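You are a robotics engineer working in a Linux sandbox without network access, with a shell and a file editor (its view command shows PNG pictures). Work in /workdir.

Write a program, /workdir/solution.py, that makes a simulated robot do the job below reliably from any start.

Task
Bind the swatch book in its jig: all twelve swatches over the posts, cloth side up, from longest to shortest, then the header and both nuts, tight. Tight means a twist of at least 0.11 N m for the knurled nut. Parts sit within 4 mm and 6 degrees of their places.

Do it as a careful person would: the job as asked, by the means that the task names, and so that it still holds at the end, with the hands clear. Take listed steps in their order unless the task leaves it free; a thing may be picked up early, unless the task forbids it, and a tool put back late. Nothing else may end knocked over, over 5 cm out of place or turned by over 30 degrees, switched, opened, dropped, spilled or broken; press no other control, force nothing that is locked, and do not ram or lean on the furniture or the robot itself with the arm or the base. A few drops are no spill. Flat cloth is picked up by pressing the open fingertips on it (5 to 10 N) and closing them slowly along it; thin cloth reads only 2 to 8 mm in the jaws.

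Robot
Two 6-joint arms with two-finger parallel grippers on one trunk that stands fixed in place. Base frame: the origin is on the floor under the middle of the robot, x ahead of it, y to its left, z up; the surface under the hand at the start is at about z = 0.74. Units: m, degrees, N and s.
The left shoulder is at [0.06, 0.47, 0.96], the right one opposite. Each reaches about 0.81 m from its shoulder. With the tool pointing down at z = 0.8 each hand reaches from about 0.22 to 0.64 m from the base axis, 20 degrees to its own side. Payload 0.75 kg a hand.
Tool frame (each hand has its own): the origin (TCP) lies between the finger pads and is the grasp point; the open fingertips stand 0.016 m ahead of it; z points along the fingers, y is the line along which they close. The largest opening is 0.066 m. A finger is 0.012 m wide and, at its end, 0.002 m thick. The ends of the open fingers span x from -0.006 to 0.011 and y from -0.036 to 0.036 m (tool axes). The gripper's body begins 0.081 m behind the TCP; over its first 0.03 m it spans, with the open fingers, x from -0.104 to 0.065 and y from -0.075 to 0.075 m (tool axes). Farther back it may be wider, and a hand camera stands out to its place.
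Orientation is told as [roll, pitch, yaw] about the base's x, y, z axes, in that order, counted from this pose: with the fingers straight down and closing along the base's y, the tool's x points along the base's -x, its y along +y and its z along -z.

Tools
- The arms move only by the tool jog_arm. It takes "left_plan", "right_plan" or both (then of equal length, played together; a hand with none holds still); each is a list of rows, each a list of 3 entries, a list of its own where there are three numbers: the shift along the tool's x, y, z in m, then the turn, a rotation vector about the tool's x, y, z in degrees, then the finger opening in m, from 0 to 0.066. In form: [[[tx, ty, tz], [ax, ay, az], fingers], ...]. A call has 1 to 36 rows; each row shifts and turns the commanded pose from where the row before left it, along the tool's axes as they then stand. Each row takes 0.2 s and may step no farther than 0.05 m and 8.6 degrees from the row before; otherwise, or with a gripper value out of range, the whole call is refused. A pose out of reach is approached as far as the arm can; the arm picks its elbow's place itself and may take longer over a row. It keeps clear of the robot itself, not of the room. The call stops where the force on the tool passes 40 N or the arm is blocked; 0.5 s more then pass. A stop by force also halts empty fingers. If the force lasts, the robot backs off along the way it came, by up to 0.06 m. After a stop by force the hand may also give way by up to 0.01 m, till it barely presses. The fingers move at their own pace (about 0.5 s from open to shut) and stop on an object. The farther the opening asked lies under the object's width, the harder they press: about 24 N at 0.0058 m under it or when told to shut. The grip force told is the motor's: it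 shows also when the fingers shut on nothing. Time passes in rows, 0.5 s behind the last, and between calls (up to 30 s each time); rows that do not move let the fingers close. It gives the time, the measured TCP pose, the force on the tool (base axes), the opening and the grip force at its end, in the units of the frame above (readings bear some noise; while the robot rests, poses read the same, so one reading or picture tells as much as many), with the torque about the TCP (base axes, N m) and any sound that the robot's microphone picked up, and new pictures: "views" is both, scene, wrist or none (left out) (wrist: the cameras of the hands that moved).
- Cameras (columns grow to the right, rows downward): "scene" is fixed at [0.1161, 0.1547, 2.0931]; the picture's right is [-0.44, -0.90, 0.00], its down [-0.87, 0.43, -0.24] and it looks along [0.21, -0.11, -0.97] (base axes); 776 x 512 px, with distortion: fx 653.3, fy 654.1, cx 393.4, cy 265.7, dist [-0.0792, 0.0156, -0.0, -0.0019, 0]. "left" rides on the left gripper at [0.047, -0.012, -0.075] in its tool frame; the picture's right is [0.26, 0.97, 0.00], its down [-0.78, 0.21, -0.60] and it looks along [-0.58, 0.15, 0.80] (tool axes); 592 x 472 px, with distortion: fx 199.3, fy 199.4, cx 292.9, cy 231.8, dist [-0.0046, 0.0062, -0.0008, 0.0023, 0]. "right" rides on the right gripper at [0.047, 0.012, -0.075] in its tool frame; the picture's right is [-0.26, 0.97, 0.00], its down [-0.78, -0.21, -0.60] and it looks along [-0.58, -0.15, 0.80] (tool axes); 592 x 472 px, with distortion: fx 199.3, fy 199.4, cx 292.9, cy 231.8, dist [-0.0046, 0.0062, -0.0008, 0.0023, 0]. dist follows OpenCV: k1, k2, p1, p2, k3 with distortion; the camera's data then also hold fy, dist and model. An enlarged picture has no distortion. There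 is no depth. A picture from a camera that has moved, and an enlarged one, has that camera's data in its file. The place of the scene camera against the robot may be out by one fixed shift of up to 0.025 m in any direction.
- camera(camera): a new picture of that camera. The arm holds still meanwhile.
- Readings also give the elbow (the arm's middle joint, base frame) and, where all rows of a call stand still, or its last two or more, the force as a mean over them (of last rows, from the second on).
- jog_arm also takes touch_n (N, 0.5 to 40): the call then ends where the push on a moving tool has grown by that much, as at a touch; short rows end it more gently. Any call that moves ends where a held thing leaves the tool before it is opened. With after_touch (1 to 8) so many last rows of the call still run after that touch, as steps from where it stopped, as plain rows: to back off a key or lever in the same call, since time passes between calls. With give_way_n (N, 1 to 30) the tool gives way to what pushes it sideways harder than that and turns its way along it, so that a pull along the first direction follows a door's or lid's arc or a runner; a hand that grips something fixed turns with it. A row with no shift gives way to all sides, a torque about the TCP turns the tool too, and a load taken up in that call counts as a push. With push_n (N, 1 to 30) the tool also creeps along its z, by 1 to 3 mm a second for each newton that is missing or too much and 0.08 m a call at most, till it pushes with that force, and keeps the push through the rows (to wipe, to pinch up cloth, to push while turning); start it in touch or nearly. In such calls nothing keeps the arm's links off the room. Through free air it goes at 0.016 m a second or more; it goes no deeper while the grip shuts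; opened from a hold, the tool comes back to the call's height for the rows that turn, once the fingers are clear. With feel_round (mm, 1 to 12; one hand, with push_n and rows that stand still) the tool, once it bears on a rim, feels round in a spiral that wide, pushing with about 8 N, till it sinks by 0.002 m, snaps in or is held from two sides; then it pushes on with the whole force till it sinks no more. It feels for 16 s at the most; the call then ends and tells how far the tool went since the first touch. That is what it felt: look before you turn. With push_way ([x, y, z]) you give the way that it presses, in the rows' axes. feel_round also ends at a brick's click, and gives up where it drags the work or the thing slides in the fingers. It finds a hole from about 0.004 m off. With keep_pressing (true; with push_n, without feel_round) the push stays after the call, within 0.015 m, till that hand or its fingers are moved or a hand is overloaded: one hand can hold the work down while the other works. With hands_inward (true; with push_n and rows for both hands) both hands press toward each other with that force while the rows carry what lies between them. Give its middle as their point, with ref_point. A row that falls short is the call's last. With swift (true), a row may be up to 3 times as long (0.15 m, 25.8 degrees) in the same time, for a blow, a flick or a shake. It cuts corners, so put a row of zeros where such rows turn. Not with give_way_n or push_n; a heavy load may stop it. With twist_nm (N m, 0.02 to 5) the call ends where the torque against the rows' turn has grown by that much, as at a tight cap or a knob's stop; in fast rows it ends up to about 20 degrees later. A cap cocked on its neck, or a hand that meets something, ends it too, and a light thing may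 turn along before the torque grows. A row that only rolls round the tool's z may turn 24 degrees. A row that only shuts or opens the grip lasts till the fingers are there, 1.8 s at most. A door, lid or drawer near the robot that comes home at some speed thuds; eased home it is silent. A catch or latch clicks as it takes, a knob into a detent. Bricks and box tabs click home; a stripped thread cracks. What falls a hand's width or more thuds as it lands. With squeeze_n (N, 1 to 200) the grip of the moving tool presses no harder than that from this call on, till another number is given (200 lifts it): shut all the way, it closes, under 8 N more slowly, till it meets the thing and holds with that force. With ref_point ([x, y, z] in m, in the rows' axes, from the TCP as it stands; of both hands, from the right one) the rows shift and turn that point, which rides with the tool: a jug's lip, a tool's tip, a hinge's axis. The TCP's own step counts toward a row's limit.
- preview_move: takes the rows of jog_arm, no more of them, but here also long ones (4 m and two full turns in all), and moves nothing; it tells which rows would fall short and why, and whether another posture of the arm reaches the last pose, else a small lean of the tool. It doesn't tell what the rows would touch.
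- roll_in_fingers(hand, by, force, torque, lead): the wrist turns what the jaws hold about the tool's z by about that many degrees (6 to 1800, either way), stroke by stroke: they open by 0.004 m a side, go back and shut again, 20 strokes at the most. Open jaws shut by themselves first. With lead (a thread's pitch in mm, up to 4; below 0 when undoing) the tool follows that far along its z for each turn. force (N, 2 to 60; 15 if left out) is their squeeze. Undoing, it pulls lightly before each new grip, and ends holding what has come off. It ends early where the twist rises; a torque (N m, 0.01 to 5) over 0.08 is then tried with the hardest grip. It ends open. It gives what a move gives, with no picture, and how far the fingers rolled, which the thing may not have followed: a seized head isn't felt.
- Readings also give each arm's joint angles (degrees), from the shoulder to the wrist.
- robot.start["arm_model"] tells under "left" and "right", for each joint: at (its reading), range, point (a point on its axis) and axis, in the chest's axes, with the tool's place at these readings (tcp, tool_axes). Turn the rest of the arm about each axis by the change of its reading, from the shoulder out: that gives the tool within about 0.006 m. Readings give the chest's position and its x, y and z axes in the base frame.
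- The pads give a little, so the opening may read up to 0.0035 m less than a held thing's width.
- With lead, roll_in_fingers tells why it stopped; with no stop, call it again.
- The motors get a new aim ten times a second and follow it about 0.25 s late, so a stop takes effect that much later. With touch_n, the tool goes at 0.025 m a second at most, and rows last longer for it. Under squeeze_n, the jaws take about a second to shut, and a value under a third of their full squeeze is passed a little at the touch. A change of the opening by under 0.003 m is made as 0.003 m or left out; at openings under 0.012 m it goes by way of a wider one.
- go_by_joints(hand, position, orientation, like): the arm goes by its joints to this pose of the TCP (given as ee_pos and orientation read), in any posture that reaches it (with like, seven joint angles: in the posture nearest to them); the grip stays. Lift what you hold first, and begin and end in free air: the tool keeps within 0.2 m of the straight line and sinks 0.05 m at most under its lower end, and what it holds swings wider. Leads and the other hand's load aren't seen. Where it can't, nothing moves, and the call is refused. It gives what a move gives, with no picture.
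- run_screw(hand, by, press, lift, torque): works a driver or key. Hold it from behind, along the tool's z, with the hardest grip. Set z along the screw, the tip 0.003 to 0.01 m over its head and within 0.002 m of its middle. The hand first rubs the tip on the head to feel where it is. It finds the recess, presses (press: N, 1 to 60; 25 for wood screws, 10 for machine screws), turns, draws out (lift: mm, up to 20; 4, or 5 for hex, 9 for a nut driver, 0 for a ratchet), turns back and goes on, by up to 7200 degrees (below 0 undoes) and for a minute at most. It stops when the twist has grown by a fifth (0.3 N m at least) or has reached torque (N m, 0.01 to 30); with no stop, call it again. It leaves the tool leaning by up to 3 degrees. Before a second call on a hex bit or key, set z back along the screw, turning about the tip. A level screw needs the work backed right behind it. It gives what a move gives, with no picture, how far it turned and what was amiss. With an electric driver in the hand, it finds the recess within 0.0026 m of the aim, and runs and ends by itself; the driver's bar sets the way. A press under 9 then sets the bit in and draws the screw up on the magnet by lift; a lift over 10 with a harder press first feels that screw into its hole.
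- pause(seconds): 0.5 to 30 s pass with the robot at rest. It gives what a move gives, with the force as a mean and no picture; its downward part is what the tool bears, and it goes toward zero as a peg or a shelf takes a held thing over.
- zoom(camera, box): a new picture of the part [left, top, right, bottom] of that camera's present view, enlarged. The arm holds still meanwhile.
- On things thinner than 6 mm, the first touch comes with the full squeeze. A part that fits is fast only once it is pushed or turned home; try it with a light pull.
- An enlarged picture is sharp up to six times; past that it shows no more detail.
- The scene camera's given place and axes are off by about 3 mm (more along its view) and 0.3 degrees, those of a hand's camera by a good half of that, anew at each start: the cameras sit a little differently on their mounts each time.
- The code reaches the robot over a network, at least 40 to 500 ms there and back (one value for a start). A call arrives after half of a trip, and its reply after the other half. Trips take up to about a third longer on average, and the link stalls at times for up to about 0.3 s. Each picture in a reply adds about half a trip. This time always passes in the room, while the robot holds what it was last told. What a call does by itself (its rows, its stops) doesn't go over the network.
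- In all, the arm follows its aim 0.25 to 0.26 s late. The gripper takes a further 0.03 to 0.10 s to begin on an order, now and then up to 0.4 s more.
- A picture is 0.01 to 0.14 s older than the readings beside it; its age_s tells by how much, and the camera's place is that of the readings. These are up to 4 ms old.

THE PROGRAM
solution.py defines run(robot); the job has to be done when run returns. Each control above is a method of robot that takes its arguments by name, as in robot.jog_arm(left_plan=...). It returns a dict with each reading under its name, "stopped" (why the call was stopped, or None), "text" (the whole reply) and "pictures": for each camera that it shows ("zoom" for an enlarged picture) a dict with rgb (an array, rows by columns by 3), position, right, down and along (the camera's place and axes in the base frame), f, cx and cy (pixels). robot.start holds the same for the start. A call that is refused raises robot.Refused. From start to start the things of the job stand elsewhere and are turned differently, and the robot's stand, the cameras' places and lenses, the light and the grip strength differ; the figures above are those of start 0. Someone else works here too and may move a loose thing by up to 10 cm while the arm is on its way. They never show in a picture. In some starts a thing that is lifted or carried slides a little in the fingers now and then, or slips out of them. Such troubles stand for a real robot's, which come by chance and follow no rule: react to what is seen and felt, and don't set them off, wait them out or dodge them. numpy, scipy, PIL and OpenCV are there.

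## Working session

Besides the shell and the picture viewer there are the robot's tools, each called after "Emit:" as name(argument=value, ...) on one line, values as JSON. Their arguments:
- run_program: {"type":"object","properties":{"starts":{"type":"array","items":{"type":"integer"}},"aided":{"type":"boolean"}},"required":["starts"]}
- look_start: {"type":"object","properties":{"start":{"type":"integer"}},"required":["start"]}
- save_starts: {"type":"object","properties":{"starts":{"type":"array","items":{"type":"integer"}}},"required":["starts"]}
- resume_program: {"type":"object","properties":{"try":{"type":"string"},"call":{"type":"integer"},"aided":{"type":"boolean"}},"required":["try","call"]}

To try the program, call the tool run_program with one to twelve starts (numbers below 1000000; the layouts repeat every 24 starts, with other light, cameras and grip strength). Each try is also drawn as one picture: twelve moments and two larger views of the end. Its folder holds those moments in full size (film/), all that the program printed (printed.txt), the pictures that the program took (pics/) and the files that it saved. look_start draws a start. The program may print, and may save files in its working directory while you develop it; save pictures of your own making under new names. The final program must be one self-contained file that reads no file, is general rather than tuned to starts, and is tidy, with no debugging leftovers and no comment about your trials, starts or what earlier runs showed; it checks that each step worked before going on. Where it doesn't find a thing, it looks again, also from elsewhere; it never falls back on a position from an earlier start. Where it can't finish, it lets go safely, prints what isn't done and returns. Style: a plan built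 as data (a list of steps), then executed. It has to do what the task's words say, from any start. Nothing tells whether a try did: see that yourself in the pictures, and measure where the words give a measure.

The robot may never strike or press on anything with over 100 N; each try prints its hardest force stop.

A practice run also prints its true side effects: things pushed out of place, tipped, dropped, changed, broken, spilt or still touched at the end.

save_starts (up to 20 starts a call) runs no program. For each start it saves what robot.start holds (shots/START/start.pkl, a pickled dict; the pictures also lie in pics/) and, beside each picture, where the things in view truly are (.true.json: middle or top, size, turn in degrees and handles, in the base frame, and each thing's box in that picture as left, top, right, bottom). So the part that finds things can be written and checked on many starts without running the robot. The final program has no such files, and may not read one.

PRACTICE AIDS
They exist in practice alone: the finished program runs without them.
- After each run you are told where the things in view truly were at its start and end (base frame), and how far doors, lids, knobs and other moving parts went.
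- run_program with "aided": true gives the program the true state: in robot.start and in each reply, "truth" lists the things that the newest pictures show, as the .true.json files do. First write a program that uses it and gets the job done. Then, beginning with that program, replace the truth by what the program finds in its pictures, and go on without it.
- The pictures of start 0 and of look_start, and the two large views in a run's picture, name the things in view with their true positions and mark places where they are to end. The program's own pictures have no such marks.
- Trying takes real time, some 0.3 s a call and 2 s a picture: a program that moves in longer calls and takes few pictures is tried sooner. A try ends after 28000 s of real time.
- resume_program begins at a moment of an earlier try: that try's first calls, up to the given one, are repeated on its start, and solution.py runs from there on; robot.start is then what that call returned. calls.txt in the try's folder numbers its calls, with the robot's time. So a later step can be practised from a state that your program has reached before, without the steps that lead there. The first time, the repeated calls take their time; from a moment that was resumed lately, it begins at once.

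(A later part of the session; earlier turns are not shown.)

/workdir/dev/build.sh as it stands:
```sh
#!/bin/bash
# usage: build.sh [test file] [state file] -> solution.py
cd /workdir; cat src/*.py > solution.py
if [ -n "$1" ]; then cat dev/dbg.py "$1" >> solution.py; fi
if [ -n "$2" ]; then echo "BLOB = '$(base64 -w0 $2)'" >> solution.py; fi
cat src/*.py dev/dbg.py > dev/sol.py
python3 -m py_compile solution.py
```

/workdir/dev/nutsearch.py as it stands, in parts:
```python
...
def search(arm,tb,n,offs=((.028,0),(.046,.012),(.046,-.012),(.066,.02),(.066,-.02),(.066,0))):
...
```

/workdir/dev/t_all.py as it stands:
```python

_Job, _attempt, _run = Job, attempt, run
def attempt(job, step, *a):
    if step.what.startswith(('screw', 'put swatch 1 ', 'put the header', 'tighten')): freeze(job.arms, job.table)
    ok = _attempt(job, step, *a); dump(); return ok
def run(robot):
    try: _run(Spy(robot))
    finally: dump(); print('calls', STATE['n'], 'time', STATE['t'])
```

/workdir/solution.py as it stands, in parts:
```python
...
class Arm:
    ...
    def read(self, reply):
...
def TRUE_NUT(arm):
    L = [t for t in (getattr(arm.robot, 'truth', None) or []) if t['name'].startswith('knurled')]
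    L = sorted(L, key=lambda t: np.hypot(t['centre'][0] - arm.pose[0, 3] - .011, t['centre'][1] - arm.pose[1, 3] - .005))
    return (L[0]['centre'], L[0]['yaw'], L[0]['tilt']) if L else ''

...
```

```bash
cd /workdir && cat > dev/final.py <<'EOF'
"""final.py -> solution.py: the sources without the debugging statements"""
import ast, glob, re
text=''.join(open(f).read() for f in sorted(glob.glob('/workdir/src/*.py')))
lines=text.split('\n'); drop=set()
for node in ast.walk(ast.parse(text)):
    if isinstance(node,ast.Expr) and isinstance(node.value,ast.Call) and getattr(node.value.func,'id','')=='note':
        drop|=set(range(node.lineno-1,node.end_lineno))
text='\n'.join(l for i,l in enumerate(lines) if i not in drop and not l.endswith('# debug'))
text=re.sub(r'\n{4,}','\n\n\n',text).rstrip()+'\n'
assert not re.search(r'\bnote\(|TRUE_NUT|traceback|\bmm\(|dshow|\bshow\(',text)
compile(text,'solution.py','exec')
open('/workdir/solution.py','w').write(text); print(text.count('\n'),'lines')
EOF
python3 dev/final.py && python3 -m pyflakes solution.py 2>&1 | head; dev/build.sh dev/t_all.py
```

```text
2370 lines
python3.13: No module named pyflakes
```

Emit:
run_program(starts=[141,124,125,126,127,128,129,130,131,132,133,134], aided=true)

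```text
start 141: the program ran to its end; ended at 1704 s after 1090 calls; force stops 0; side effects: none; picture: runs/038_start141/film.png
truly, at the start (base frame, m): black swatch middle [0.367, -0.049, 0.756], turned -95.0 degrees; brown swatch middle [0.374, 0.401, 0.756], turned -88.0 degrees; red swatch middle [0.36, -0.136, 0.756], turned -95.0 degrees; orange swatch middle [0.377, 0.313, 0.756], turned -88.0 degrees; yellow swatch middle [0.352, -0.224, 0.756], turned -95.0 degrees; green swatch middle [0.379, 0.225, 0.756], turned -88.0 degrees; teal swatch middle [0.534, -0.151, 0.756], turned -95.0 degrees; blue swatch middle [0.552, 0.318, 0.756], turned -88.0 degrees; purple swatch middle [0.541, -0.063, 0.756], turned -95.0 degrees; pink swatch middle [0.527, -0.238, 0.756], turned -95.0 degrees; beige swatch middle [0.549, 0.406, 0.756], turned -88.0 degrees; white swatch middle [0.554, 0.23, 0.756], turned -88.0 degrees; book header middle [0.294, 0.031, 0.745], turned 174.0 degrees; knurled nut middle [0.577, 0.101, 0.748], turned 164.0 degrees; knurled nut middle [0.664, -0.144, 0.748], turned -20.0 degrees; ribbed board middle [0.447, -0.144, 0.747], turned -95.0 degrees
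truly, at the end (base frame, m): black swatch middle [0.453, 0.072, 0.757], turned -91.0 degrees; brown swatch middle [0.458, 0.071, 0.762], turned -91.0 degrees; red swatch middle [0.464, 0.071, 0.767], turned -91.0 degrees; orange swatch middle [0.468, 0.071, 0.772], turned -91.0 degrees; yellow swatch middle [0.474, 0.071, 0.777], turned -91.0 degrees; green swatch middle [0.478, 0.072, 0.782], turned -91.0 degrees; teal swatch middle [0.484, 0.071, 0.787], turned -90.0 degrees; blue swatch middle [0.488, 0.071, 0.792], turned -90.0 degrees; purple swatch middle [0.493, 0.07, 0.797], turned -90.0 degrees; pink swatch middle [0.498, 0.071, 0.802], turned -90.0 degrees; beige swatch middle [0.503, 0.071, 0.807], turned -90.0 degrees; white swatch middle [0.508, 0.071, 0.812], turned -91.0 degrees; book header middle [0.518, 0.071, 0.819], turned -91.0 degrees; knurled nut middle [0.527, 0.091, 0.832], turned -160.0 degrees; knurled nut middle [0.527, 0.051, 0.832], turned 17.0 degrees
The book is bound.
calls 1090 time 1701.9

start 124: the program ran to its end; ended at 1512 s after 982 calls; force stops 0; side effects: none; picture: runs/038_start124/film.png
truly, at the start (base frame, m): black swatch middle [0.334, -0.014, 0.756], turned -83.0 degrees; brown swatch middle [0.333, 0.451, 0.756], turned -87.0 degrees; red swatch middle [0.346, -0.101, 0.756], turned -83.0 degrees; orange swatch middle [0.337, 0.363, 0.756], turned -87.0 degrees; yellow swatch middle [0.357, -0.188, 0.756], turned -83.0 degrees; green swatch middle [0.342, 0.276, 0.756], turned -87.0 degrees; teal swatch middle [0.519, -0.078, 0.756], turned -83.0 degrees; blue swatch middle [0.512, 0.372, 0.756], turned -87.0 degrees; purple swatch middle [0.508, 0.009, 0.756], turned -83.0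 degrees; pink swatch middle [0.531, -0.165, 0.756], turned -83.0 degrees; beige swatch middle [0.508, 0.46, 0.756], turned -87.0 degrees; white swatch middle [0.516, 0.284, 0.756], turned -87.0 degrees; book header middle [0.241, 0.098, 0.745], turned -47.0 degrees; knurled nut middle [0.607, -0.039, 0.748], turned -112.0 degrees; knurled nut middle [0.56, 0.099, 0.748], turned -177.0 degrees; ribbed board middle [0.432, -0.09, 0.747], turned -83.0 degrees
truly, at the end (base frame, m): black swatch middle [0.404, 0.121, 0.757], turned -91.0 degrees; brown swatch middle [0.409, 0.121, 0.762], turned -91.0 degrees; red swatch middle [0.413, 0.121, 0.767], turned -91.0 degrees; orange swatch middle [0.419, 0.121, 0.772], turned -91.0 degrees; yellow swatch middle [0.424, 0.12, 0.777], turned -91.0 degrees; green swatch middle [0.429, 0.12, 0.782], turned -90.0 degrees; teal swatch middle [0.434, 0.12, 0.787], turned -91.0 degrees; blue swatch middle [0.439, 0.12, 0.792], turned -91.0 degrees; purple swatch middle [0.444, 0.12, 0.797], turned -90.0 degrees; pink swatch middle [0.449, 0.12, 0.802], turned -90.0 degrees; beige swatch middle [0.452, 0.12, 0.807], turned -91.0 degrees; white swatch middle [0.458, 0.12, 0.812], turned -90.0 degrees; book header middle [0.468, 0.121, 0.819], turned -92.0 degrees; knurled nut middle [0.477, 0.1, 0.832], turned 86.0 degrees; knurled nut middle [0.477, 0.14, 0.832], turned 143.0 degrees; swatch book back middle [0.401, 0.12, 0.791], turned -90.0 degrees
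Trouble with the step 'put swatch 3 over the posts': stopped in row 9 (left hand): the held thing left the tool; the commanded pose is now the measured one
The book is bound.
calls 982 time 1509.0

start 125: the program ran to its end; ended at 1462 s after 957 calls; force stops 0; side effects: none; picture: runs/038_start125/film.png
truly, at the start (base frame, m): black swatch middle [0.395, -0.122, 0.756], turned -93.0 degrees; brown swatch middle [0.35, 0.339, 0.756], turned -76.0 degrees; red swatch middle [0.391, -0.21, 0.756], turned -93.0 degrees; orange swatch middle [0.371, 0.253, 0.756], turned -76.0 degrees; yellow swatch middle [0.387, -0.298, 0.756], turned -93.0 degrees; green swatch middle [0.391, 0.168, 0.756], turned -76.0 degrees; teal swatch middle [0.566, -0.218, 0.756], turned -93.0 degrees; blue swatch middle [0.54, 0.295, 0.756], turned -76.0 degrees; purple swatch middle [0.57, -0.13, 0.756], turned -93.0 degrees; pink swatch middle [0.562, -0.306, 0.756], turned -93.0 degrees; beige swatch middle [0.52, 0.38, 0.756], turned -76.0 degrees; white swatch middle [0.561, 0.209, 0.756], turned -76.0 degrees; book header middle [0.309, 0.069, 0.745], turned 103.0 degrees; knurled nut middle [0.647, -0.117, 0.748], turned -154.0 degrees; knurled nut middle [0.627, 0.12, 0.748], turned 97.0 degrees; swatch book back middle [0.452, 0.02, 0.791], turned -90.0 degrees
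truly, at the end (base frame, m): black swatch middle [0.453, 0.02, 0.757], turned -90.0 degrees; brown swatch middle [0.459, 0.021, 0.762], turned -91.0 degrees; red swatch middle [0.463, 0.02, 0.767], turned -91.0 degrees; orange swatch middle [0.468, 0.021, 0.772], turned -91.0 degrees; yellow swatch middle [0.474, 0.02, 0.777], turned -91.0 degrees; green swatch middle [0.479, 0.02, 0.782], turned -90.0 degrees; teal swatch middle [0.484, 0.02, 0.787], turned -90.0 degrees; blue swatch middle [0.488, 0.02, 0.792], turned -90.0 degrees; purple swatch middle [0.493, 0.02, 0.797], turned -90.0 degrees; pink swatch middle [0.498, 0.02, 0.802], turned -90.0 degrees; beige swatch middle [0.503, 0.02, 0.807], turned -90.0 degrees; white swatch middle [0.508, 0.02, 0.812], turned -90.0 degrees; book header middle [0.518, 0.02, 0.819], turned -91.0 degrees; knurled nut middle [0.527, -0.001, 0.832], turned -89.0 degrees; knurled nut middle [0.528, 0.039, 0.832], turned 103.0 degrees
Trouble with the step 'screw the right nut down': the right nut is not where it was
Trouble with the step 'check the book': not to be seen in the stack: swatch 5
Trouble with the step 'check the book': not to be seen in the stack: swatch 5
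Trouble with the step 'check the book': not to be seen in the stack: swatch 5
Trouble with the step 'check the book': not to be seen in the stack: swatch 5
Trouble with the step 'check the book': not to be seen in the stack: swatch 5
Not done: check the book
calls 957 time 1431.5

start 126: the program ran to its end; ended at 1888 s after 1070 calls; force stops 0; side effects: none; picture: runs/038_start126/film.png
truly, at the start (base frame, m): black swatch middle [0.372, -0.071, 0.756], turned -100.0 degrees; brown swatch middle [0.365, 0.39, 0.756], turned -75.0 degrees; red swatch middle [0.357, -0.158, 0.756], turned -100.0 degrees; orange swatch middle [0.388, 0.305, 0.756], turned -75.0 degrees; yellow swatch middle [0.341, -0.244, 0.756], turned -100.0 degrees; green swatch middle [0.411, 0.22, 0.756], turned -75.0 degrees; teal swatch middle [0.529, -0.188, 0.756], turned -100.0 degrees; blue swatch middle [0.557, 0.35, 0.756], turned -75.0 degrees; purple swatch middle [0.544, -0.102, 0.756], turned -100.0 degrees; pink swatch middle [0.513, -0.275, 0.756], turned -100.0 degrees; beige swatch middle [0.534, 0.435, 0.756], turned -75.0 degrees; white swatch middle [0.58, 0.265, 0.756], turned -75.0 degrees; book header middle [0.303, 0.038, 0.745], turned 132.0 degrees; knurled nut middle [0.574, 0.019, 0.748], turned -156.0 degrees; knurled nut middle [0.613, 0.037, 0.748], turned 49.0 degrees; swatch book back middle [0.452, 0.07, 0.791], turned -90.0 degrees
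truly, at the end (base frame, m): black swatch middle [0.454, 0.07, 0.757], turned -91.0 degrees; brown swatch middle [0.459, 0.07, 0.762], turned -91.0 degrees; red swatch middle [0.465, 0.07, 0.767], turned -91.0 degrees; orange swatch middle [0.469, 0.071, 0.772], turned -92.0 degrees; yellow swatch middle [0.474, 0.07, 0.777], turned -91.0 degrees; green swatch middle [0.48, 0.07, 0.782], turned -91.0 degrees; teal swatch middle [0.485, 0.07, 0.787], turned -91.0 degrees; blue swatch middle [0.49, 0.07, 0.792], turned -91.0 degrees; purple swatch middle [0.494, 0.07, 0.797], turned -91.0 degrees; pink swatch middle [0.499, 0.07, 0.802], turned -91.0 degrees; beige swatch middle [0.505, 0.069, 0.807], turned -92.0 degrees; white swatch middle [0.51, 0.07, 0.812], turned -93.0 degrees; book header middle [0.519, 0.069, 0.819], turned -92.0 degrees; knurled nut middle [0.528, 0.049, 0.832], turned -108.0 degrees; knurled nut middle [0.529, 0.089, 0.832], turned 57.0 degrees
Trouble with the step 'screw the right nut down': the right nut is not where it was
The book is bound.
calls 1070 time 1883.1

start 127: the program ran to its end; ended at 1448 s after 863 calls; force stops 0; side effects: none; picture: runs/038_start127/film.png
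truly, at the start (base frame, m): black swatch middle [0.373, -0.094, 0.756], turned -102.0 degrees; brown swatch middle [0.342, 0.332, 0.756], turned -84.0 degrees; red swatch middle [0.355, -0.18, 0.756], turned -102.0 degrees; orange swatch middle [0.351, 0.245, 0.756], turned -84.0 degrees; yellow swatch middle [0.336, -0.266, 0.756], turned -102.0 degrees; green swatch middle [0.36, 0.157, 0.756], turned -84.0 degrees; teal swatch middle [0.526, -0.217, 0.756], turned -102.0 degrees; blue swatch middle [0.525, 0.263, 0.756], turned -84.0 degrees; purple swatch middle [0.544, -0.131, 0.756], turned -102.0 degrees; pink swatch middle [0.507, -0.303, 0.756], turned -102.0 degrees; beige swatch middle [0.516, 0.35, 0.756], turned -84.0 degrees; white swatch middle [0.534, 0.175, 0.756], turned -84.0 degrees; book header middle [0.294, 0.011, 0.745], turned 99.0 degrees; knurled nut middle [0.669, 0.357, 0.748], turned 85.0 degrees; knurled nut middle [0.662, -0.212, 0.748], turned -111.0 degrees; swatch book back middle [0.452, 0.02, 0.791], turned -90.0 degrees
truly, at the end (base frame, m): black swatch middle [0.454, 0.021, 0.757], turned -90.0 degrees; brown swatch middle [0.459, 0.02, 0.762], turned -90.0 degrees; red swatch middle [0.464, 0.02, 0.767], turned -90.0 degrees; orange swatch middle [0.469, 0.023, 0.772], turned -92.0 degrees; yellow swatch middle [0.474, 0.02, 0.777], turned -90.0 degrees; green swatch middle [0.479, 0.021, 0.782], turned -91.0 degrees; teal swatch middle [0.484, 0.022, 0.787], turned -92.0 degrees; blue swatch middle [0.489, 0.021, 0.792], turned -92.0 degrees; purple swatch middle [0.493, 0.021, 0.797], turned -91.0 degrees; pink swatch middle [0.498, 0.021, 0.802], turned -91.0 degrees; beige swatch middle [0.504, 0.021, 0.807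], turned -91.0 degrees; white swatch middle [0.509, 0.021, 0.812], turned -91.0 degrees; book header middle [0.518, 0.021, 0.819], turned -91.0 degrees; knurled nut middle [0.528, 0.04, 0.832], turned 61.0 degrees; knurled nut middle [0.527, 0.0, 0.832], turned -71.0 degrees
The book is bound.
calls 863 time 1444.0

start 128: the program ran to its end; ended at 1441 s after 936 calls; force stops 0; side effects: none; picture: runs/038_start128/film.png
truly, at the start (base frame, m): black swatch middle [0.384, -0.176, 0.756], turned -107.0 degrees; brown swatch middle [0.396, 0.296, 0.756], turned -86.0 degrees; red swatch middle [0.359, -0.26, 0.756], turned -107.0 degrees; orange swatch middle [0.402, 0.208, 0.756], turned -86.0 degrees; yellow swatch middle [0.333, -0.344, 0.756], turned -107.0 degrees; green swatch middle [0.407, 0.12, 0.756], turned -86.0 degrees; teal swatch middle [0.526, -0.311, 0.756], turned -107.0 degrees; blue swatch middle [0.577, 0.219, 0.756], turned -86.0 degrees; purple swatch middle [0.552, -0.226, 0.756], turned -107.0 degrees; pink swatch middle [0.501, -0.395, 0.756], turned -107.0 degrees; beige swatch middle [0.571, 0.306, 0.756], turned -86.0 degrees; white swatch middle [0.582, 0.131, 0.756], turned -86.0 degrees; book header middle [0.292, 0.177, 0.745], turned 91.0 degrees; knurled nut middle [0.665, 0.152, 0.748], turned -171.0 degrees; knurled nut middle [0.494, 0.047, 0.748], turned -39.0 degrees; ribbed board middle [0.442, -0.285, 0.747], turned -107.0 degrees
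truly, at the end (base frame, m): black swatch middle [0.454, -0.032, 0.757], turned -89.0 degrees; brown swatch middle [0.459, -0.031, 0.762], turned -90.0 degrees; red swatch middle [0.464, -0.032, 0.767], turned -90.0 degrees; orange swatch middle [0.469, -0.029, 0.772], turned -92.0 degrees; yellow swatch middle [0.474, -0.029, 0.777], turned -91.0 degrees; green swatch middle [0.479, -0.029, 0.782], turned -91.0 degrees; teal swatch middle [0.484, -0.029, 0.787], turned -92.0 degrees; blue swatch middle [0.489, -0.03, 0.792], turned -91.0 degrees; purple swatch middle [0.494, -0.029, 0.797], turned -92.0 degrees; pink swatch middle [0.499, -0.031, 0.802], turned -91.0 degrees; beige swatch middle [0.504, -0.029, 0.807], turned -91.0 degrees; white swatch middle [0.509, -0.031, 0.812], turned -91.0 degrees; book header middle [0.518, -0.03, 0.819], turned -91.0 degrees; knurled nut middle [0.528, -0.011, 0.832], turned -179.0 degrees; knurled nut middle [0.528, -0.051, 0.832], turned -74.0 degrees
Trouble with the step 'screw the right nut down': the right nut is not where it was
The book is bound.
calls 936 time 1439.3

start 129: the program ran to its end; ended at 1641 s after 1088 calls; force stops 0; side effects: none; picture: runs/038_start129/film.png
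truly, at the start (base frame, m): black swatch middle [0.471, -0.07, 0.756], turned -78.0 degrees; brown swatch middle [0.419, 0.395, 0.756], turned -85.0 degrees; red swatch middle [0.489, -0.157, 0.756], turned -78.0 degrees; orange swatch middle [0.427, 0.308, 0.756], turned -85.0 degrees; yellow swatch middle [0.507, -0.243, 0.756], turned -78.0 degrees; green swatch middle [0.434, 0.22, 0.756], turned -85.0 degrees; teal swatch middle [0.661, -0.122, 0.756], turned -78.0 degrees; blue swatch middle [0.601, 0.322, 0.756], turned -85.0 degrees; purple swatch middle [0.643, -0.035, 0.756], turned -78.0 degrees; pink swatch middle [0.678, -0.208, 0.756], turned -78.0 degrees; beige swatch middle [0.594, 0.41, 0.756], turned -85.0 degrees; white swatch middle [0.609, 0.235, 0.756], turned -85.0 degrees; book header middle [0.343, 0.13, 0.745], turned 117.0 degrees; knurled nut middle [0.685, 0.161, 0.748], turned 55.0 degrees; knurled nut middle [0.638, 0.074, 0.748], turned -107.0 degrees; swatch book back middle [0.502, 0.07, 0.791], turned -90.0 degrees
truly, at the end (base frame, m): black swatch middle [0.504, 0.071, 0.757], turned -91.0 degrees; brown swatch middle [0.509, 0.071, 0.762], turned -91.0 degrees; red swatch middle [0.514, 0.072, 0.767], turned -91.0 degrees; orange swatch middle [0.519, 0.071, 0.772], turned -91.0 degrees; yellow swatch middle [0.524, 0.07, 0.777], turned -90.0 degrees; green swatch middle [0.529, 0.069, 0.782], turned -89.0 degrees; teal swatch middle [0.534, 0.07, 0.787], turned -89.0 degrees; blue swatch middle [0.538, 0.07, 0.792], turned -90.0 degrees; purple swatch middle [0.543, 0.07, 0.797], turned -90.0 degrees; pink swatch middle [0.548, 0.071, 0.802], turned -90.0 degrees; beige swatch middle [0.554, 0.071, 0.807], turned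 -90.0 degrees; white swatch middle [0.559, 0.07, 0.812], turned -90.0 degrees; book header middle [0.568, 0.071, 0.819], turned -90.0 degrees; knurled nut middle [0.578, 0.09, 0.832], turned 62.0 degrees; knurled nut middle [0.577, 0.05, 0.832], turned -91.0 degrees
The book is bound.
calls 1088 time 1638.6

start 130: the program ran to its end; ended at 1578 s after 1057 calls; force stops 0; side effects: none; picture: runs/038_start130/film.png
truly, at the start (base frame, m): black swatch middle [0.407, -0.072, 0.756], turned -80.0 degrees; brown swatch middle [0.402, 0.383, 0.756], turned -76.0 degrees; red swatch middle [0.422, -0.158, 0.756], turned -80.0 degrees; orange swatch middle [0.422, 0.297, 0.756], turned -76.0 degrees; yellow swatch middle [0.437, -0.245, 0.756], turned -80.0 degrees; green swatch middle [0.443, 0.212, 0.756], turned -76.0 degrees; teal swatch middle [0.595, -0.129, 0.756], turned -80.0 degrees; blue swatch middle [0.592, 0.338, 0.756], turned -76.0 degrees; purple swatch middle [0.58, -0.042, 0.756], turned -80.0 degrees; pink swatch middle [0.61, -0.215, 0.756], turned -80.0 degrees; beige swatch middle [0.572, 0.424, 0.756], turned -76.0 degrees; white swatch middle [0.613, 0.253, 0.756], turned -76.0 degrees; book header middle [0.36, 0.113, 0.745], turned -110.0 degrees; knurled nut middle [0.625, 0.085, 0.748], turned 139.0 degrees; knurled nut middle [0.724, -0.189, 0.748], turned -106.0 degrees; swatch book back middle [0.502, 0.07, 0.791], turned -90.0 degrees
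truly, at the end (base frame, m): black swatch middle [0.504, 0.072, 0.757], turned -92.0 degrees; brown swatch middle [0.509, 0.07, 0.762], turned -91.0 degrees; red swatch middle [0.515, 0.07, 0.767], turned -90.0 degrees; orange swatch middle [0.519, 0.071, 0.772], turned -90.0 degrees; yellow swatch middle [0.524, 0.069, 0.777], turned -90.0 degrees; green swatch middle [0.53, 0.071, 0.782], turned -92.0 degrees; teal swatch middle [0.534, 0.07, 0.787], turned -91.0 degrees; blue swatch middle [0.54, 0.07, 0.792], turned -90.0 degrees; purple swatch middle [0.544, 0.071, 0.797], turned -91.0 degrees; pink swatch middle [0.549, 0.07, 0.802], turned -91.0 degrees; beige swatch middle [0.555, 0.07, 0.807], turned -91.0 degrees; white swatch middle [0.559, 0.07, 0.812], turned -91.0 degrees; book header middle [0.569, 0.07, 0.819], turned -91.0 degrees; knurled nut middle [0.579, 0.089, 0.832], turned 94.0 degrees; knurled nut middle [0.578, 0.049, 0.832], turned -114.0 degrees
Trouble with the step 'screw the right nut down': the right nut is not where it was
The book is bound.
calls 1057 time 1575.8

start 131: the program ran to its end; ended at 1609 s after 936 calls; force stops 0; side effects: none; picture: runs/038_start131/film.png
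truly, at the start (base frame, m): black swatch middle [0.383, -0.01, 0.756], turned -106.0 degrees; brown swatch middle [0.352, 0.437, 0.756], turned -82.0 degrees; red swatch middle [0.36, -0.095, 0.756], turned -106.0 degrees; orange swatch middle [0.365, 0.35, 0.756], turned -82.0 degrees; yellow swatch middle [0.336, -0.18, 0.756], turned -106.0 degrees; green swatch middle [0.377, 0.263, 0.756], turned -82.0 degrees; teal swatch middle [0.528, -0.142, 0.756], turned -106.0 degrees; blue swatch middle [0.538, 0.375, 0.756], turned -82.0 degrees; purple swatch middle [0.552, -0.057, 0.756], turned -106.0 degrees; pink swatch middle [0.505, -0.227, 0.756], turned -106.0 degrees; beige swatch middle [0.526, 0.462, 0.756], turned -82.0 degrees; white swatch middle [0.55, 0.288, 0.756], turned -82.0 degrees; book header middle [0.291, 0.154, 0.745], turned -87.0 degrees; knurled nut middle [0.654, 0.24, 0.748], turned 106.0 degrees; knurled nut middle [0.642, -0.075, 0.748], turned 82.0 degrees; swatch book back middle [0.452, 0.12, 0.791], turned -90.0 degrees
truly, at the end (base frame, m): black swatch middle [0.455, 0.121, 0.757], turned -91.0 degrees; brown swatch middle [0.46, 0.121, 0.762], turned -92.0 degrees; red swatch middle [0.465, 0.121, 0.767], turned -91.0 degrees; orange swatch middle [0.47, 0.121, 0.772], turned -91.0 degrees; yellow swatch middle [0.475, 0.12, 0.777], turned -91.0 degrees; green swatch middle [0.48, 0.12, 0.782], turned -91.0 degrees; teal swatch middle [0.484, 0.12, 0.787], turned -91.0 degrees; blue swatch middle [0.489, 0.12, 0.792], turned -91.0 degrees; purple swatch middle [0.495, 0.121, 0.797], turned -92.0 degrees; pink swatch middle [0.5, 0.121, 0.802], turned -92.0 degrees; beige swatch middle [0.505, 0.121, 0.807], turned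 -92.0 degrees; white swatch middle [0.51, 0.121, 0.812], turned -92.0 degrees; book header middle [0.519, 0.12, 0.819], turned -92.0 degrees; knurled nut middle [0.529, 0.14, 0.832], turned 106.0 degrees; knurled nut middle [0.529, 0.1, 0.832], turned 170.0 degrees
The book is bound.
calls 936 time 1605.1

start 132: the program ran to its end; ended at 1789 s after 1110 calls; force stops 0; side effects: none; picture: runs/038_start132/film.png
truly, at the start (base frame, m): black swatch middle [0.362, -0.074, 0.756], turned -100.0 degrees; brown swatch middle [0.362, 0.393, 0.756], turned -89.0 degrees; red swatch middle [0.346, -0.161, 0.756], turned -100.0 degrees; orange swatch middle [0.363, 0.305, 0.756], turned -89.0 degrees; yellow swatch middle [0.331, -0.248, 0.756], turned -100.0 degrees; green swatch middle [0.364, 0.217, 0.756], turned -89.0 degrees; teal swatch middle [0.519, -0.192, 0.756], turned -100.0 degrees; blue swatch middle [0.538, 0.306, 0.756], turned -89.0 degrees; purple swatch middle [0.534, -0.106, 0.756], turned -100.0 degrees; pink swatch middle [0.503, -0.279, 0.756], turned -100.0 degrees; beige swatch middle [0.537, 0.394, 0.756], turned -89.0 degrees; white swatch middle [0.539, 0.218, 0.756], turned -89.0 degrees; book header middle [0.287, 0.128, 0.745], turned 84.0 degrees; knurled nut middle [0.612, 0.0, 0.748], turned -176.0 degrees; knurled nut middle [0.687, -0.106, 0.748], turned -111.0 degrees; swatch book back middle [0.452, 0.07, 0.791], turned -90.0 degrees
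truly, at the end (base frame, m): black swatch middle [0.454, 0.072, 0.757], turned -91.0 degrees; brown swatch middle [0.458, 0.073, 0.762], turned -92.0 degrees; red swatch middle [0.464, 0.072, 0.767], turned -91.0 degrees; orange swatch middle [0.468, 0.073, 0.772], turned -92.0 degrees; yellow swatch middle [0.473, 0.073, 0.777], turned -92.0 degrees; green swatch middle [0.478, 0.071, 0.782], turned -91.0 degrees; teal swatch middle [0.483, 0.071, 0.787], turned -90.0 degrees; blue swatch middle [0.488, 0.073, 0.792], turned -92.0 degrees; purple swatch middle [0.493, 0.072, 0.797], turned -92.0 degrees; pink swatch middle [0.498, 0.071, 0.802], turned -92.0 degrees; beige swatch middle [0.503, 0.072, 0.807], turned -92.0 degrees; white swatch middle [0.508, 0.072, 0.812], turned -92.0 degrees; book header middle [0.518, 0.072, 0.819], turned -93.0 degrees; knurled nut middle [0.527, 0.091, 0.832], turned 162.0 degrees; knurled nut middle [0.527, 0.051, 0.832], turned -121.0 degrees; ribbed board middle [0.432, -0.177, 0.747], turned -100.0 degrees
Trouble with the step 'put the header over the posts': the header is not where it was
Trouble with the step 'screw the left nut down': stopped in row 17 (left hand): the held thing left the tool; the commanded pose is now the measured one
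Trouble with the step 'retighten the right nut': the right nut does not feel tight
The book is bound.
calls 1110 time 1785.7

start 133: the program ran to its end; ended at 1309 s after 866 calls; force stops 0; side effects: none; picture: runs/038_start133/film.png
truly, at the start (base frame, m): black swatch middle [0.355, -0.103, 0.756], turned -86.0 degrees; brown swatch middle [0.417, 0.353, 0.756], turned -95.0 degrees; red swatch middle [0.36, -0.19, 0.756], turned -86.0 degrees; orange swatch middle [0.41, 0.265, 0.756], turned -95.0 degrees; yellow swatch middle [0.366, -0.278, 0.756], turned -86.0 degrees; green swatch middle [0.402, 0.177, 0.756], turned -95.0 degrees; teal swatch middle [0.535, -0.179, 0.756], turned -86.0 degrees; blue swatch middle [0.584, 0.251, 0.756], turned -95.0 degrees; purple swatch middle [0.529, -0.091, 0.756], turned -86.0 degrees; pink swatch middle [0.54, -0.267, 0.756], turned -86.0 degrees; beige swatch middle [0.591, 0.339, 0.756], turned -95.0 degrees; white swatch middle [0.577, 0.163, 0.756], turned -95.0 degrees; book header middle [0.279, 0.114, 0.745], turned 113.0 degrees; knurled nut middle [0.677, -0.223, 0.748], turned -42.0 degrees; knurled nut middle [0.639, -0.169, 0.748], turned 136.0 degrees; swatch book back middle [0.452, 0.02, 0.791], turned -90.0 degrees
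truly, at the end (base frame, m): black swatch middle [0.455, 0.02, 0.757], turned -91.0 degrees; brown swatch middle [0.459, 0.02, 0.762], turned -91.0 degrees; red swatch middle [0.464, 0.02, 0.767], turned -91.0 degrees; orange swatch middle [0.47, 0.021, 0.772], turned -92.0 degrees; yellow swatch middle [0.475, 0.021, 0.777], turned -92.0 degrees; green swatch middle [0.48, 0.021, 0.782], turned -92.0 degrees; teal swatch middle [0.485, 0.02, 0.787], turned -92.0 degrees; blue swatch middle [0.489, 0.019, 0.792], turned -92.0 degrees; purple swatch middle [0.495, 0.02, 0.797], turned -92.0 degrees; pink swatch middle [0.499, 0.02, 0.802], turned -92.0 degrees; beige swatch middle [0.504, 0.02, 0.807], turned -92.0 degrees; white swatch middle [0.509, 0.02, 0.812], turned -92.0 degrees; book header middle [0.519, 0.019, 0.819], turned -93.0 degrees; knurled nut middle [0.528, -0.001, 0.832], turned -9.0 degrees; knurled nut middle [0.529, 0.039, 0.832], turned 142.0 degrees
The book is bound.
calls 866 time 1307.3

start 134: the program ran to its end; ended at 1320 s after 899 calls; force stops 0; side effects: none; picture: runs/038_start134/film.png
truly, at the start (base frame, m): black swatch middle [0.376, -0.158, 0.756], turned -88.0 degrees; brown swatch middle [0.422, 0.271, 0.756], turned -99.0 degrees; red swatch middle [0.379, -0.246, 0.756], turned -88.0 degrees; orange swatch middle [0.409, 0.184, 0.756], turned -99.0 degrees; yellow swatch middle [0.383, -0.334, 0.756], turned -88.0 degrees; green swatch middle [0.396, 0.097, 0.756], turned -99.0 degrees; teal swatch middle [0.554, -0.239, 0.756], turned -88.0 degrees; blue swatch middle [0.582, 0.158, 0.756], turned -99.0 degrees; purple swatch middle [0.551, -0.151, 0.756], turned -88.0 degrees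; pink swatch middle [0.558, -0.327, 0.756], turned -88.0 degrees; beige swatch middle [0.595, 0.245, 0.756], turned -99.0 degrees; white swatch middle [0.569, 0.071, 0.756], turned -99.0 degrees; book header middle [0.277, 0.047, 0.745], turned -137.0 degrees; knurled nut middle [0.663, -0.07, 0.748], turned 39.0 degrees; knurled nut middle [0.647, -0.265, 0.748], turned 122.0 degrees; swatch book back middle [0.452, -0.03, 0.791], turned -90.0 degrees
truly, at the end (base frame, m): black swatch middle [0.453, -0.03, 0.757], turned -91.0 degrees; brown swatch middle [0.458, -0.028, 0.762], turned -91.0 degrees; red swatch middle [0.463, -0.03, 0.767], turned -91.0 degrees; orange swatch middle [0.469, -0.03, 0.772], turned -91.0 degrees; yellow swatch middle [0.473, -0.03, 0.777], turned -91.0 degrees; green swatch middle [0.478, -0.03, 0.782], turned -91.0 degrees; teal swatch middle [0.484, -0.029, 0.787], turned -91.0 degrees; blue swatch middle [0.489, -0.03, 0.792], turned -91.0 degrees; purple swatch middle [0.494, -0.03, 0.797], turned -91.0 degrees; pink swatch middle [0.498, -0.03, 0.802], turned -91.0 degrees; beige swatch middle [0.503, -0.03, 0.807], turned -91.0 degrees; white swatch middle [0.508, -0.03, 0.812], turned -92.0 degrees; book header middle [0.518, -0.03, 0.819], turned -92.0 degrees; knurled nut middle [0.528, -0.011, 0.832], turned 80.0 degrees; knurled nut middle [0.527, -0.051, 0.832], turned 152.0 degrees
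The book is bound.
calls 899 time 1317.8
```

```bash
cd /workdir && grep "tail swatch" runs/038_start125/notes.txt | head -24 | awk '{printf "%s:%s ", $5, $6}'; echo; grep -n "retighten the right" runs/038_start132/notes.txt; awk '/==== STEP tighten the right/,0' runs/038_start132/notes.txt | grep "TURN\|STEP\|!!!!\|NUT" | cut -c1-150 | head -90
```

```text
1:0.80 1:0.73 2:0.68 2:0.71 3:0.45 3:0.46 4:0.63 4:0.66 5:0.41 5:0.47 6:0.81 6:0.84 7:0.61 7:0.68 8:0.32 8:0.35 9:0.43 9:0.50 10:0.72 10:0.79 11:0.25 11:0.25 12:0.60 12:0.59 
1145:932 t1533 ==== STEP retighten the right nut 0
1220:1014 t1651 ==== STEP retighten the right nut 1
868 t1452 ==== STEP tighten the right nut 0
870 t1454   NUT [-0.1 -0.4  0.8] to go -0.1  ([0.528, 0.051, 0.832], -100.0, 0)
875 t1462   TURN 28 of 28 0.220 free [-0.7 -1.3  1.5] 15.6
878 t1465   NUT [ 1.1 -1.   0. ] to go -0.1  ([0.528, 0.049, 0.832], -107.0, 0)
880 t1469   TURN 28 of 28 0.220 free [ 0.3 -1.7  0.8] 16.0
883 t1472   NUT [ 1.2 -0.9 -0. ] to go -0.2  ([0.528, 0.049, 0.832], -110.0, 0)
885 t1476   TURN 10 of 28 0.110 STIFF [ 0.2 -1.8  1.5] 15.6
890 t1480   NUT [ 1.2 -1.1 -0. ] to go -0.2  ([0.528, 0.049, 0.832], -110.0, 0)
892 t1482   NUT [ 1.1 -0.9  0.1] to go -0.2  ([0.528, 0.049, 0.832], -110.0, 0)
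894 t1487   TURN 28 of 28 0.220 free [-0.8 -1.4 -0.6] 16.0
897 t1490   NUT [ 1.2 -1.  -0. ] to go -0.3  ([0.528, 0.049, 0.832], -113.0, 0)
899 t1492 ==== STEP retighten the left nut 0
901 t1494   NUT [-0.3 -0.7  0.2] to go -0.0  ([0.529, 0.089, 0.832], 163.0, 0)
903 t1496   NUT [-0.9 -0.6  0.5] to go -0.0  ([0.529, 0.089, 0.832], 163.0, 0)
907 t1502   TURN 28 of 28 0.220 free [ 0.1 -1.  -0.7] 15.6
910 t1505   NUT [-0.3 -0.8  0.1] to go -0.1  ([0.529, 0.089, 0.832], 162.0, 0)
913 t1511   TURN 28 of 28 0.220 free [-0.6 -1.9 -0.6] 15.6
916 t1513   NUT [-1.2 -0.5  0.8] to go -0.2  ([0.528, 0.089, 0.832], 162.0, 0)
919 t1518   TURN 4 of 28 0.110 STIFF [ 0.3 -0.6  2. ] 16.0
924 t1522   NUT [-1.2 -0.4  1. ] to go -0.2  ([0.529, 0.089, 0.832], 162.0, 0)
926 t1524   NUT [-0.6 -0.7  0.4] to go -0.2  ([0.529, 0.089, 0.832], 162.0, 0)
928 t1529   TURN 28 of 28 0.220 free [-0.2 -1.2  0.3] 15.6
931 t1531   NUT [-0.4 -0.5  0.4] to go -0.3  ([0.529, 0.09, 0.832], 161.0, 0)
932 t1533 ==== STEP retighten the right nut 0
934 t1534   NUT [ 1.1 -0.9  0.1] to go -0.3  ([0.529, 0.05, 0.832], -112.0, 0)
936 t1536   NUT [ 1.2 -0.9 -0. ] to go -0.3  ([0.529, 0.05, 0.832], -112.0, 0)
938 t1540   TURN 27 of 28 0.220 free [-1.2 -1.9 -0.9] 16.0
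941 t1543   NUT [ 1.3 -0.9 -0.1] to go -0.4  ([0.528, 0.049, 0.832], -113.0, 0)
943 t1548   TURN 27 of 28 0.220 free [-0.6 -1.8  0.2] 16.0
946 t1551   NUT [ 1.1 -0.8  0.1] to go -0.5  ([0.528, 0.049, 0.832], -114.0, 0)
948 t1556   TURN 28 of 28 0.110 free [-0.8 -1.  -0.4] 16.0
951 t1559   NUT [ 1.  -0.8  0.1] to go -0.5  ([0.528, 0.049, 0.832], -114.0, 0)
953 t1564   TURN 28 of 28 0.090 free [-1.6 -0.6 -0.6] 16.0
956 t1568   NUT [ 1.2 -0.8  0. ] to go -0.6  ([0.528, 0.049, 0.832], -114.0, 0)
958 t1573   TURN 27 of 28 0.075 free [-0.4 -1.5  0.3] 16.0
961 t1576   NUT [ 1.1 -0.8  0.1] to go -0.7  ([0.528, 0.049, 0.832], -115.0, 0)
963 t1582   TURN 28 of 28 0.060 free [-0.9 -2.   1. ] 16.0
966 t1584   NUT [ 1.2 -0.8 -0. ] to go -0.8  ([0.528, 0.049, 0.832], -116.0, 0)
968 t1590   TURN 27 of 28 0.060 free [-0.2 -1.1  0.1] 16.0
971 t1592   NUT [ 0.9 -0.8  0.1] to go -0.9  ([0.528, 0.049, 0.832], -116.0, 0)
973 t1596   TURN 28 of 28 0.060 free [-0.7 -1.4  0.6] 16.0
976 t1599   NUT [ 1.3 -0.9 -0. ] to go -0.9  ([0.528, 0.049, 0.832], -116.0, 0)
978 t1604   TURN 27 of 28 0.060 free [-0.8 -1.3  0.7] 16.0
981 t1607   NUT [ 0.8 -0.7  0.2] to go -1.0  ([0.528, 0.049, 0.832], -116.0, 0)
983 t1612   TURN 28 of 28 0.060 free [-1.2 -1.  -0.8] 16.0
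986 t1614   NUT [ 1.3 -0.8 -0. ] to go -1.1  ([0.528, 0.049, 0.832], -117.0, 0)
988 t1620   TURN 27 of 28 0.060 free [-1.5 -1.1  1.5] 16.0
991 t1623   NUT [ 0.6 -0.6  0.3] to go -1.2  ([0.528, 0.049, 0.832], -117.0, 0)
993 t1628   TURN 27 of 28 0.060 free [-1.7  0.2 -0.9] 16.0
996 t1631   NUT [ 1.  -0.7  0.1] to go -1.2  ([0.527, 0.049, 0.832], -117.0, 0)
998 t1636   TURN 27 of 28 0.060 free [-0.8 -1.2  1. ] 16.0
1001 t1638   NUT [ 1.1 -0.7  0.1] to go -1.3  ([0.527, 0.049, 0.832], -118.0, 0)
1003 t1643   TURN 27 of 28 0.060 free [-0.6 -0.8  0.2] 16.0
1004 t1644 !!!! Trouble('the right nut does not feel tight')
1014 t1651 ==== STEP retighten the right nut 1
1016 t1660   NUT [ 1.2 -0.9  0.1] to go -1.4  ([0.528, 0.049, 0.832], -118.0, 0)
1018 t1662   NUT [ 1.2 -0.7  0. ] to go -1.4  ([0.528, 0.049, 0.832], -118.0, 0)
1020 t1667   TURN 27 of 28 0.220 free [-0.7 -0.  -1.4] 16.0
1023 t1670   NUT [ 1.  -0.7  0.1] to go -1.5  ([0.528, 0.049, 0.832], -118.0, 0)
1026 t1676   TURN 27 of 28 0.220 free [-1.9 -0.8  0. ] 16.0
1029 t1678   NUT [ 1.3 -0.7 -0. ] to go -1.5  ([0.528, 0.049, 0.832], -119.0, 0)
1031 t1683   TURN 27 of 28 0.110 free [-1.1 -0.9  0.4] 16.0
1034 t1686   NUT [ 1.1 -0.7  0.1] to go -1.6  ([0.528, 0.049, 0.832], -119.0, 0)
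1037 t1691   TURN 27 of 28 0.090 free [-1.2 -0.2  1.4] 16.0
1040 t1694   NUT [ 1.1 -0.7  0.1] to go -1.7  ([0.528, 0.049, 0.832], -119.0, 0)
1042 t1699   TURN 27 of 28 0.075 free [-0.6 -1.8  0.3] 16.0
1045 t1701   NUT [ 1.2 -0.8  0. ] to go -1.8  ([0.528, 0.049, 0.832], -119.0, 0)
1047 t1705   TURN 27 of 28 0.060 free [-1.  -0.8  0.9] 16.0
1050 t1708   NUT [ 1.2 -0.8 -0. ] to go -1.8  ([0.528, 0.049, 0.832], -120.0, 0)
1052 t1712   TURN 27 of 28 0.060 free [-0.7 -1.4  0.5] 16.0
1055 t1715   NUT [ 1.  -0.7  0.1] to go -1.9  ([0.528, 0.049, 0.832], -120.0, 0)
1057 t1721   TURN 27 of 28 0.060 free [-0.8 -1.9  0.1] 16.0
1060 t1723   NUT [ 1.1 -0.7  0. ] to go -2.0  ([0.528, 0.049, 0.832], -120.0, 0)
1062 t1728   TURN 27 of 28 0.060 free [-1.7 -0.2 -0.1] 16.0
1065 t1731   NUT [ 1.  -0.8  0.1] to go -2.1  ([0.528, 0.049, 0.832], -120.0, 0)
1067 t1736   TURN 27 of 28 0.060 free [-0.4 -1.1  1. ] 16.0
1070 t1738   NUT [ 0.7 -0.6  0.3] to go -2.1  ([0.528, 0.049, 0.832], -121.0, 0)
1072 t1743   TURN 27 of 28 0.060 free [-0.5 -1.3 -0.6] 16.0
1075 t1745   NUT [ 1.1 -0.7  0.1] to go -2.2  ([0.528, 0.049, 0.832], -121.0, 0)
1077 t1751   TURN 27 of 28 0.060 free [-1.5 -1.5  0.7] 16.0
1080 t1754   NUT [ 1.1 -0.8  0. ] to go -2.3  ([0.528, 0.049, 0.832], -121.0, 0)
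1082 t1759   TURN 27 of 28 0.060 free [-1.2 -0.6 -0.8] 16.0
1085 t1761   NUT [ 1.2 -0.8 -0. ] to go -2.4  ([0.528, 0.049, 0.832], -121.0, 0)
1087 t1764   TURN 2 of 28 0.060 STIFF [0.4 1.3 1.8] 16.0
1092 t1769   NUT [ 1.1 -0.9  0.1] to go -2.4  ([0.529, 0.051, 0.832], -120.0, 0)
1094 t1770   NUT [ 1.2 -0.7 -0. ] to go -2.4  ([0.529, 0.051, 0.832], -120.0, 0)
1099 t1778   TURN 27 of 28 0.220 free [-1.8 -2.1 -0.5] 15.6
1102 t1780   NUT [ 1.3 -1.3 -0.2] to go -2.4  ([0.527, 0.051, 0.832], -121.0, 0)
1102 t1780 ==== STEP check the book 0
1110 t1786 ==== STEP take the hands clear 0
```

```bash
cd /workdir && cat dev/resurvey.py | head -40; cat dev/ov.py; ls runs/038_start125/state*; grep -n "check the book" runs/038_start125/notes.txt; ls runs/038_start125/pics | tail -20
```

```text
"""replays the survey after each forced/real drop from the last frozen state; prints truth vs found. args: run globs"""
import sys,time,re; sys.path.insert(0,'/workdir/dev')
from fits import *
import sol
def one(r):
    out=[]; ims=[]
    log=pickle.load(open(r+'/log.pkl','rb')); calls=[l for l in log if l[1]=='camera' and l[2]['camera']=='scene']
    S=sorted(int(f.split('_')[-1][:-4]) for f in glob.glob(r+'/state_*.bin'))
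    for line in open(r+'/notes.txt'):
        if ' DROP ' not in line: continue
        n=int(line.split()[0]); name=re.search(r'DROP (.*?) \[',line).group(1)
        ks=[i for i,c in enumerate(calls) if c[0]>n]
        if not ks or ks[0]==len(calls)-1: continue
        k=ks[0]; arms,tb=state(r,max(s for s in S if s<=n)); part=[p for p in tb.parts if p.name==name][0]
        tb.robot=Fake(r,surveys(r)[k]); del sol.NOTES[:]; t0=time.time(); tb.survey()
        tr=[t for t in calls[k][3]['truth'] if abs(t['size'][1]-part.length)<.002 and 'nut' not in t['name']]
        first=calls[1][3]['truth']; a0,t0b=state(r,S[0])
        off=np.median([apply(p.T,p.middle())[:2]-t['centre'][:2] for p in t0b.swatches for t in first if abs(t['size'][1]-p.length)<.002],axis=0)
        o='%s:%d %s '%(r[5:].replace('start',''),n,name)
        if tr: t=tr[0]; o+='true z%.0f tilt %d'%(t['centre'][2]*1000,t['tilt'])
        if part.T is not None and tr:
            c=apply(part.T,part.middle()-part.thick/2*UP); o+=' | err %s yaw %.0f tilt %.0f'%(mm(c-np.r_[t['centre'][:2]+off,t['centre'][2]]).round(),wrap(heading(part.T)-(t['yaw']+90)*DEG)/DEG,tilt(part.T)/DEG)
        o+=' LOST '+str([p.name for p in tb.parts if p.T is None]) if any(p.T is None for p in tb.parts) else ''
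        out.append(o+' '+' '.join(x.split('place')[1] for x in sol.NOTES if 'place' in x).replace("'",'')+' %.0fs'%(time.time()-t0))
    return '\n'.join(out)
if __name__=='__main__':
    from multiprocessing import Pool
    cv2.setNumThreads(1)
    for o in Pool(2).imap(one,sorted(sum((glob.glob('runs/'+g) for g in sys.argv[1:]),[]))): print(o,flush=True)
import sys; sys.path.insert(0,'/workdir/dev')
from fits import *
ims=[]
for a in sys.argv[1:]:
    tag,n=a.split(':'); r='runs/'+tag.replace('_','_start'); n=int(n)
    log=pickle.load(open(r+'/log.pkl','rb')); calls=[l[0] for l in log if l[1]=='camera' and l[2]['camera']=='scene']
    k=max(i for i,c in enumerate(calls) if c<=n)
    S=sorted(int(f.split('_')[-1][:-4]) for f in glob.glob(r+'/state_*.bin'))
    arms,tb=state(r,S[0]); tb.robot=Fake(r,surveys(r)[k]); view,colour=tb.from_above()
    x,y=tb.posts[:2,3]
    ims.append(view.patch(shift(z=.755),np.arange(x-0.3,x+0.12,0.0008),np.arange(y-0.17,y+0.2,0.0008))[0][::-1,::-1])
cv2.imwrite('/tmp/m.png',np.hstack(ims)[...,::-1].clip(0,255).astype('uint8'))
runs/038_start125/state_427.bin
runs/038_start125/state_448.bin
runs/038_start125/state_54.bin
runs/038_start125/state_582.bin
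runs/038_start125/state_612.bin
runs/038_start125/state_789.bin
1146:886 t1426 ==== STEP check the book 0
1172:901 t1432 ==== STEP check the book 1
1198:915 t1432 ==== STEP check the book 2
1224:929 t1432 ==== STEP check the book 3
1250:943 t1432 ==== STEP check the book 4
990_zoom.json
990_zoom.png
991_zoom.json
991_zoom.png
992_zoom.json
992_zoom.png
993_zoom.json
993_zoom.png
994_scene.json
994_scene.png
995_zoom.json
995_zoom.png
996_zoom.json
996_zoom.png
997_zoom.json
997_zoom.png
998_zoom.json
998_zoom.png
999_zoom.json
999_zoom.png
```

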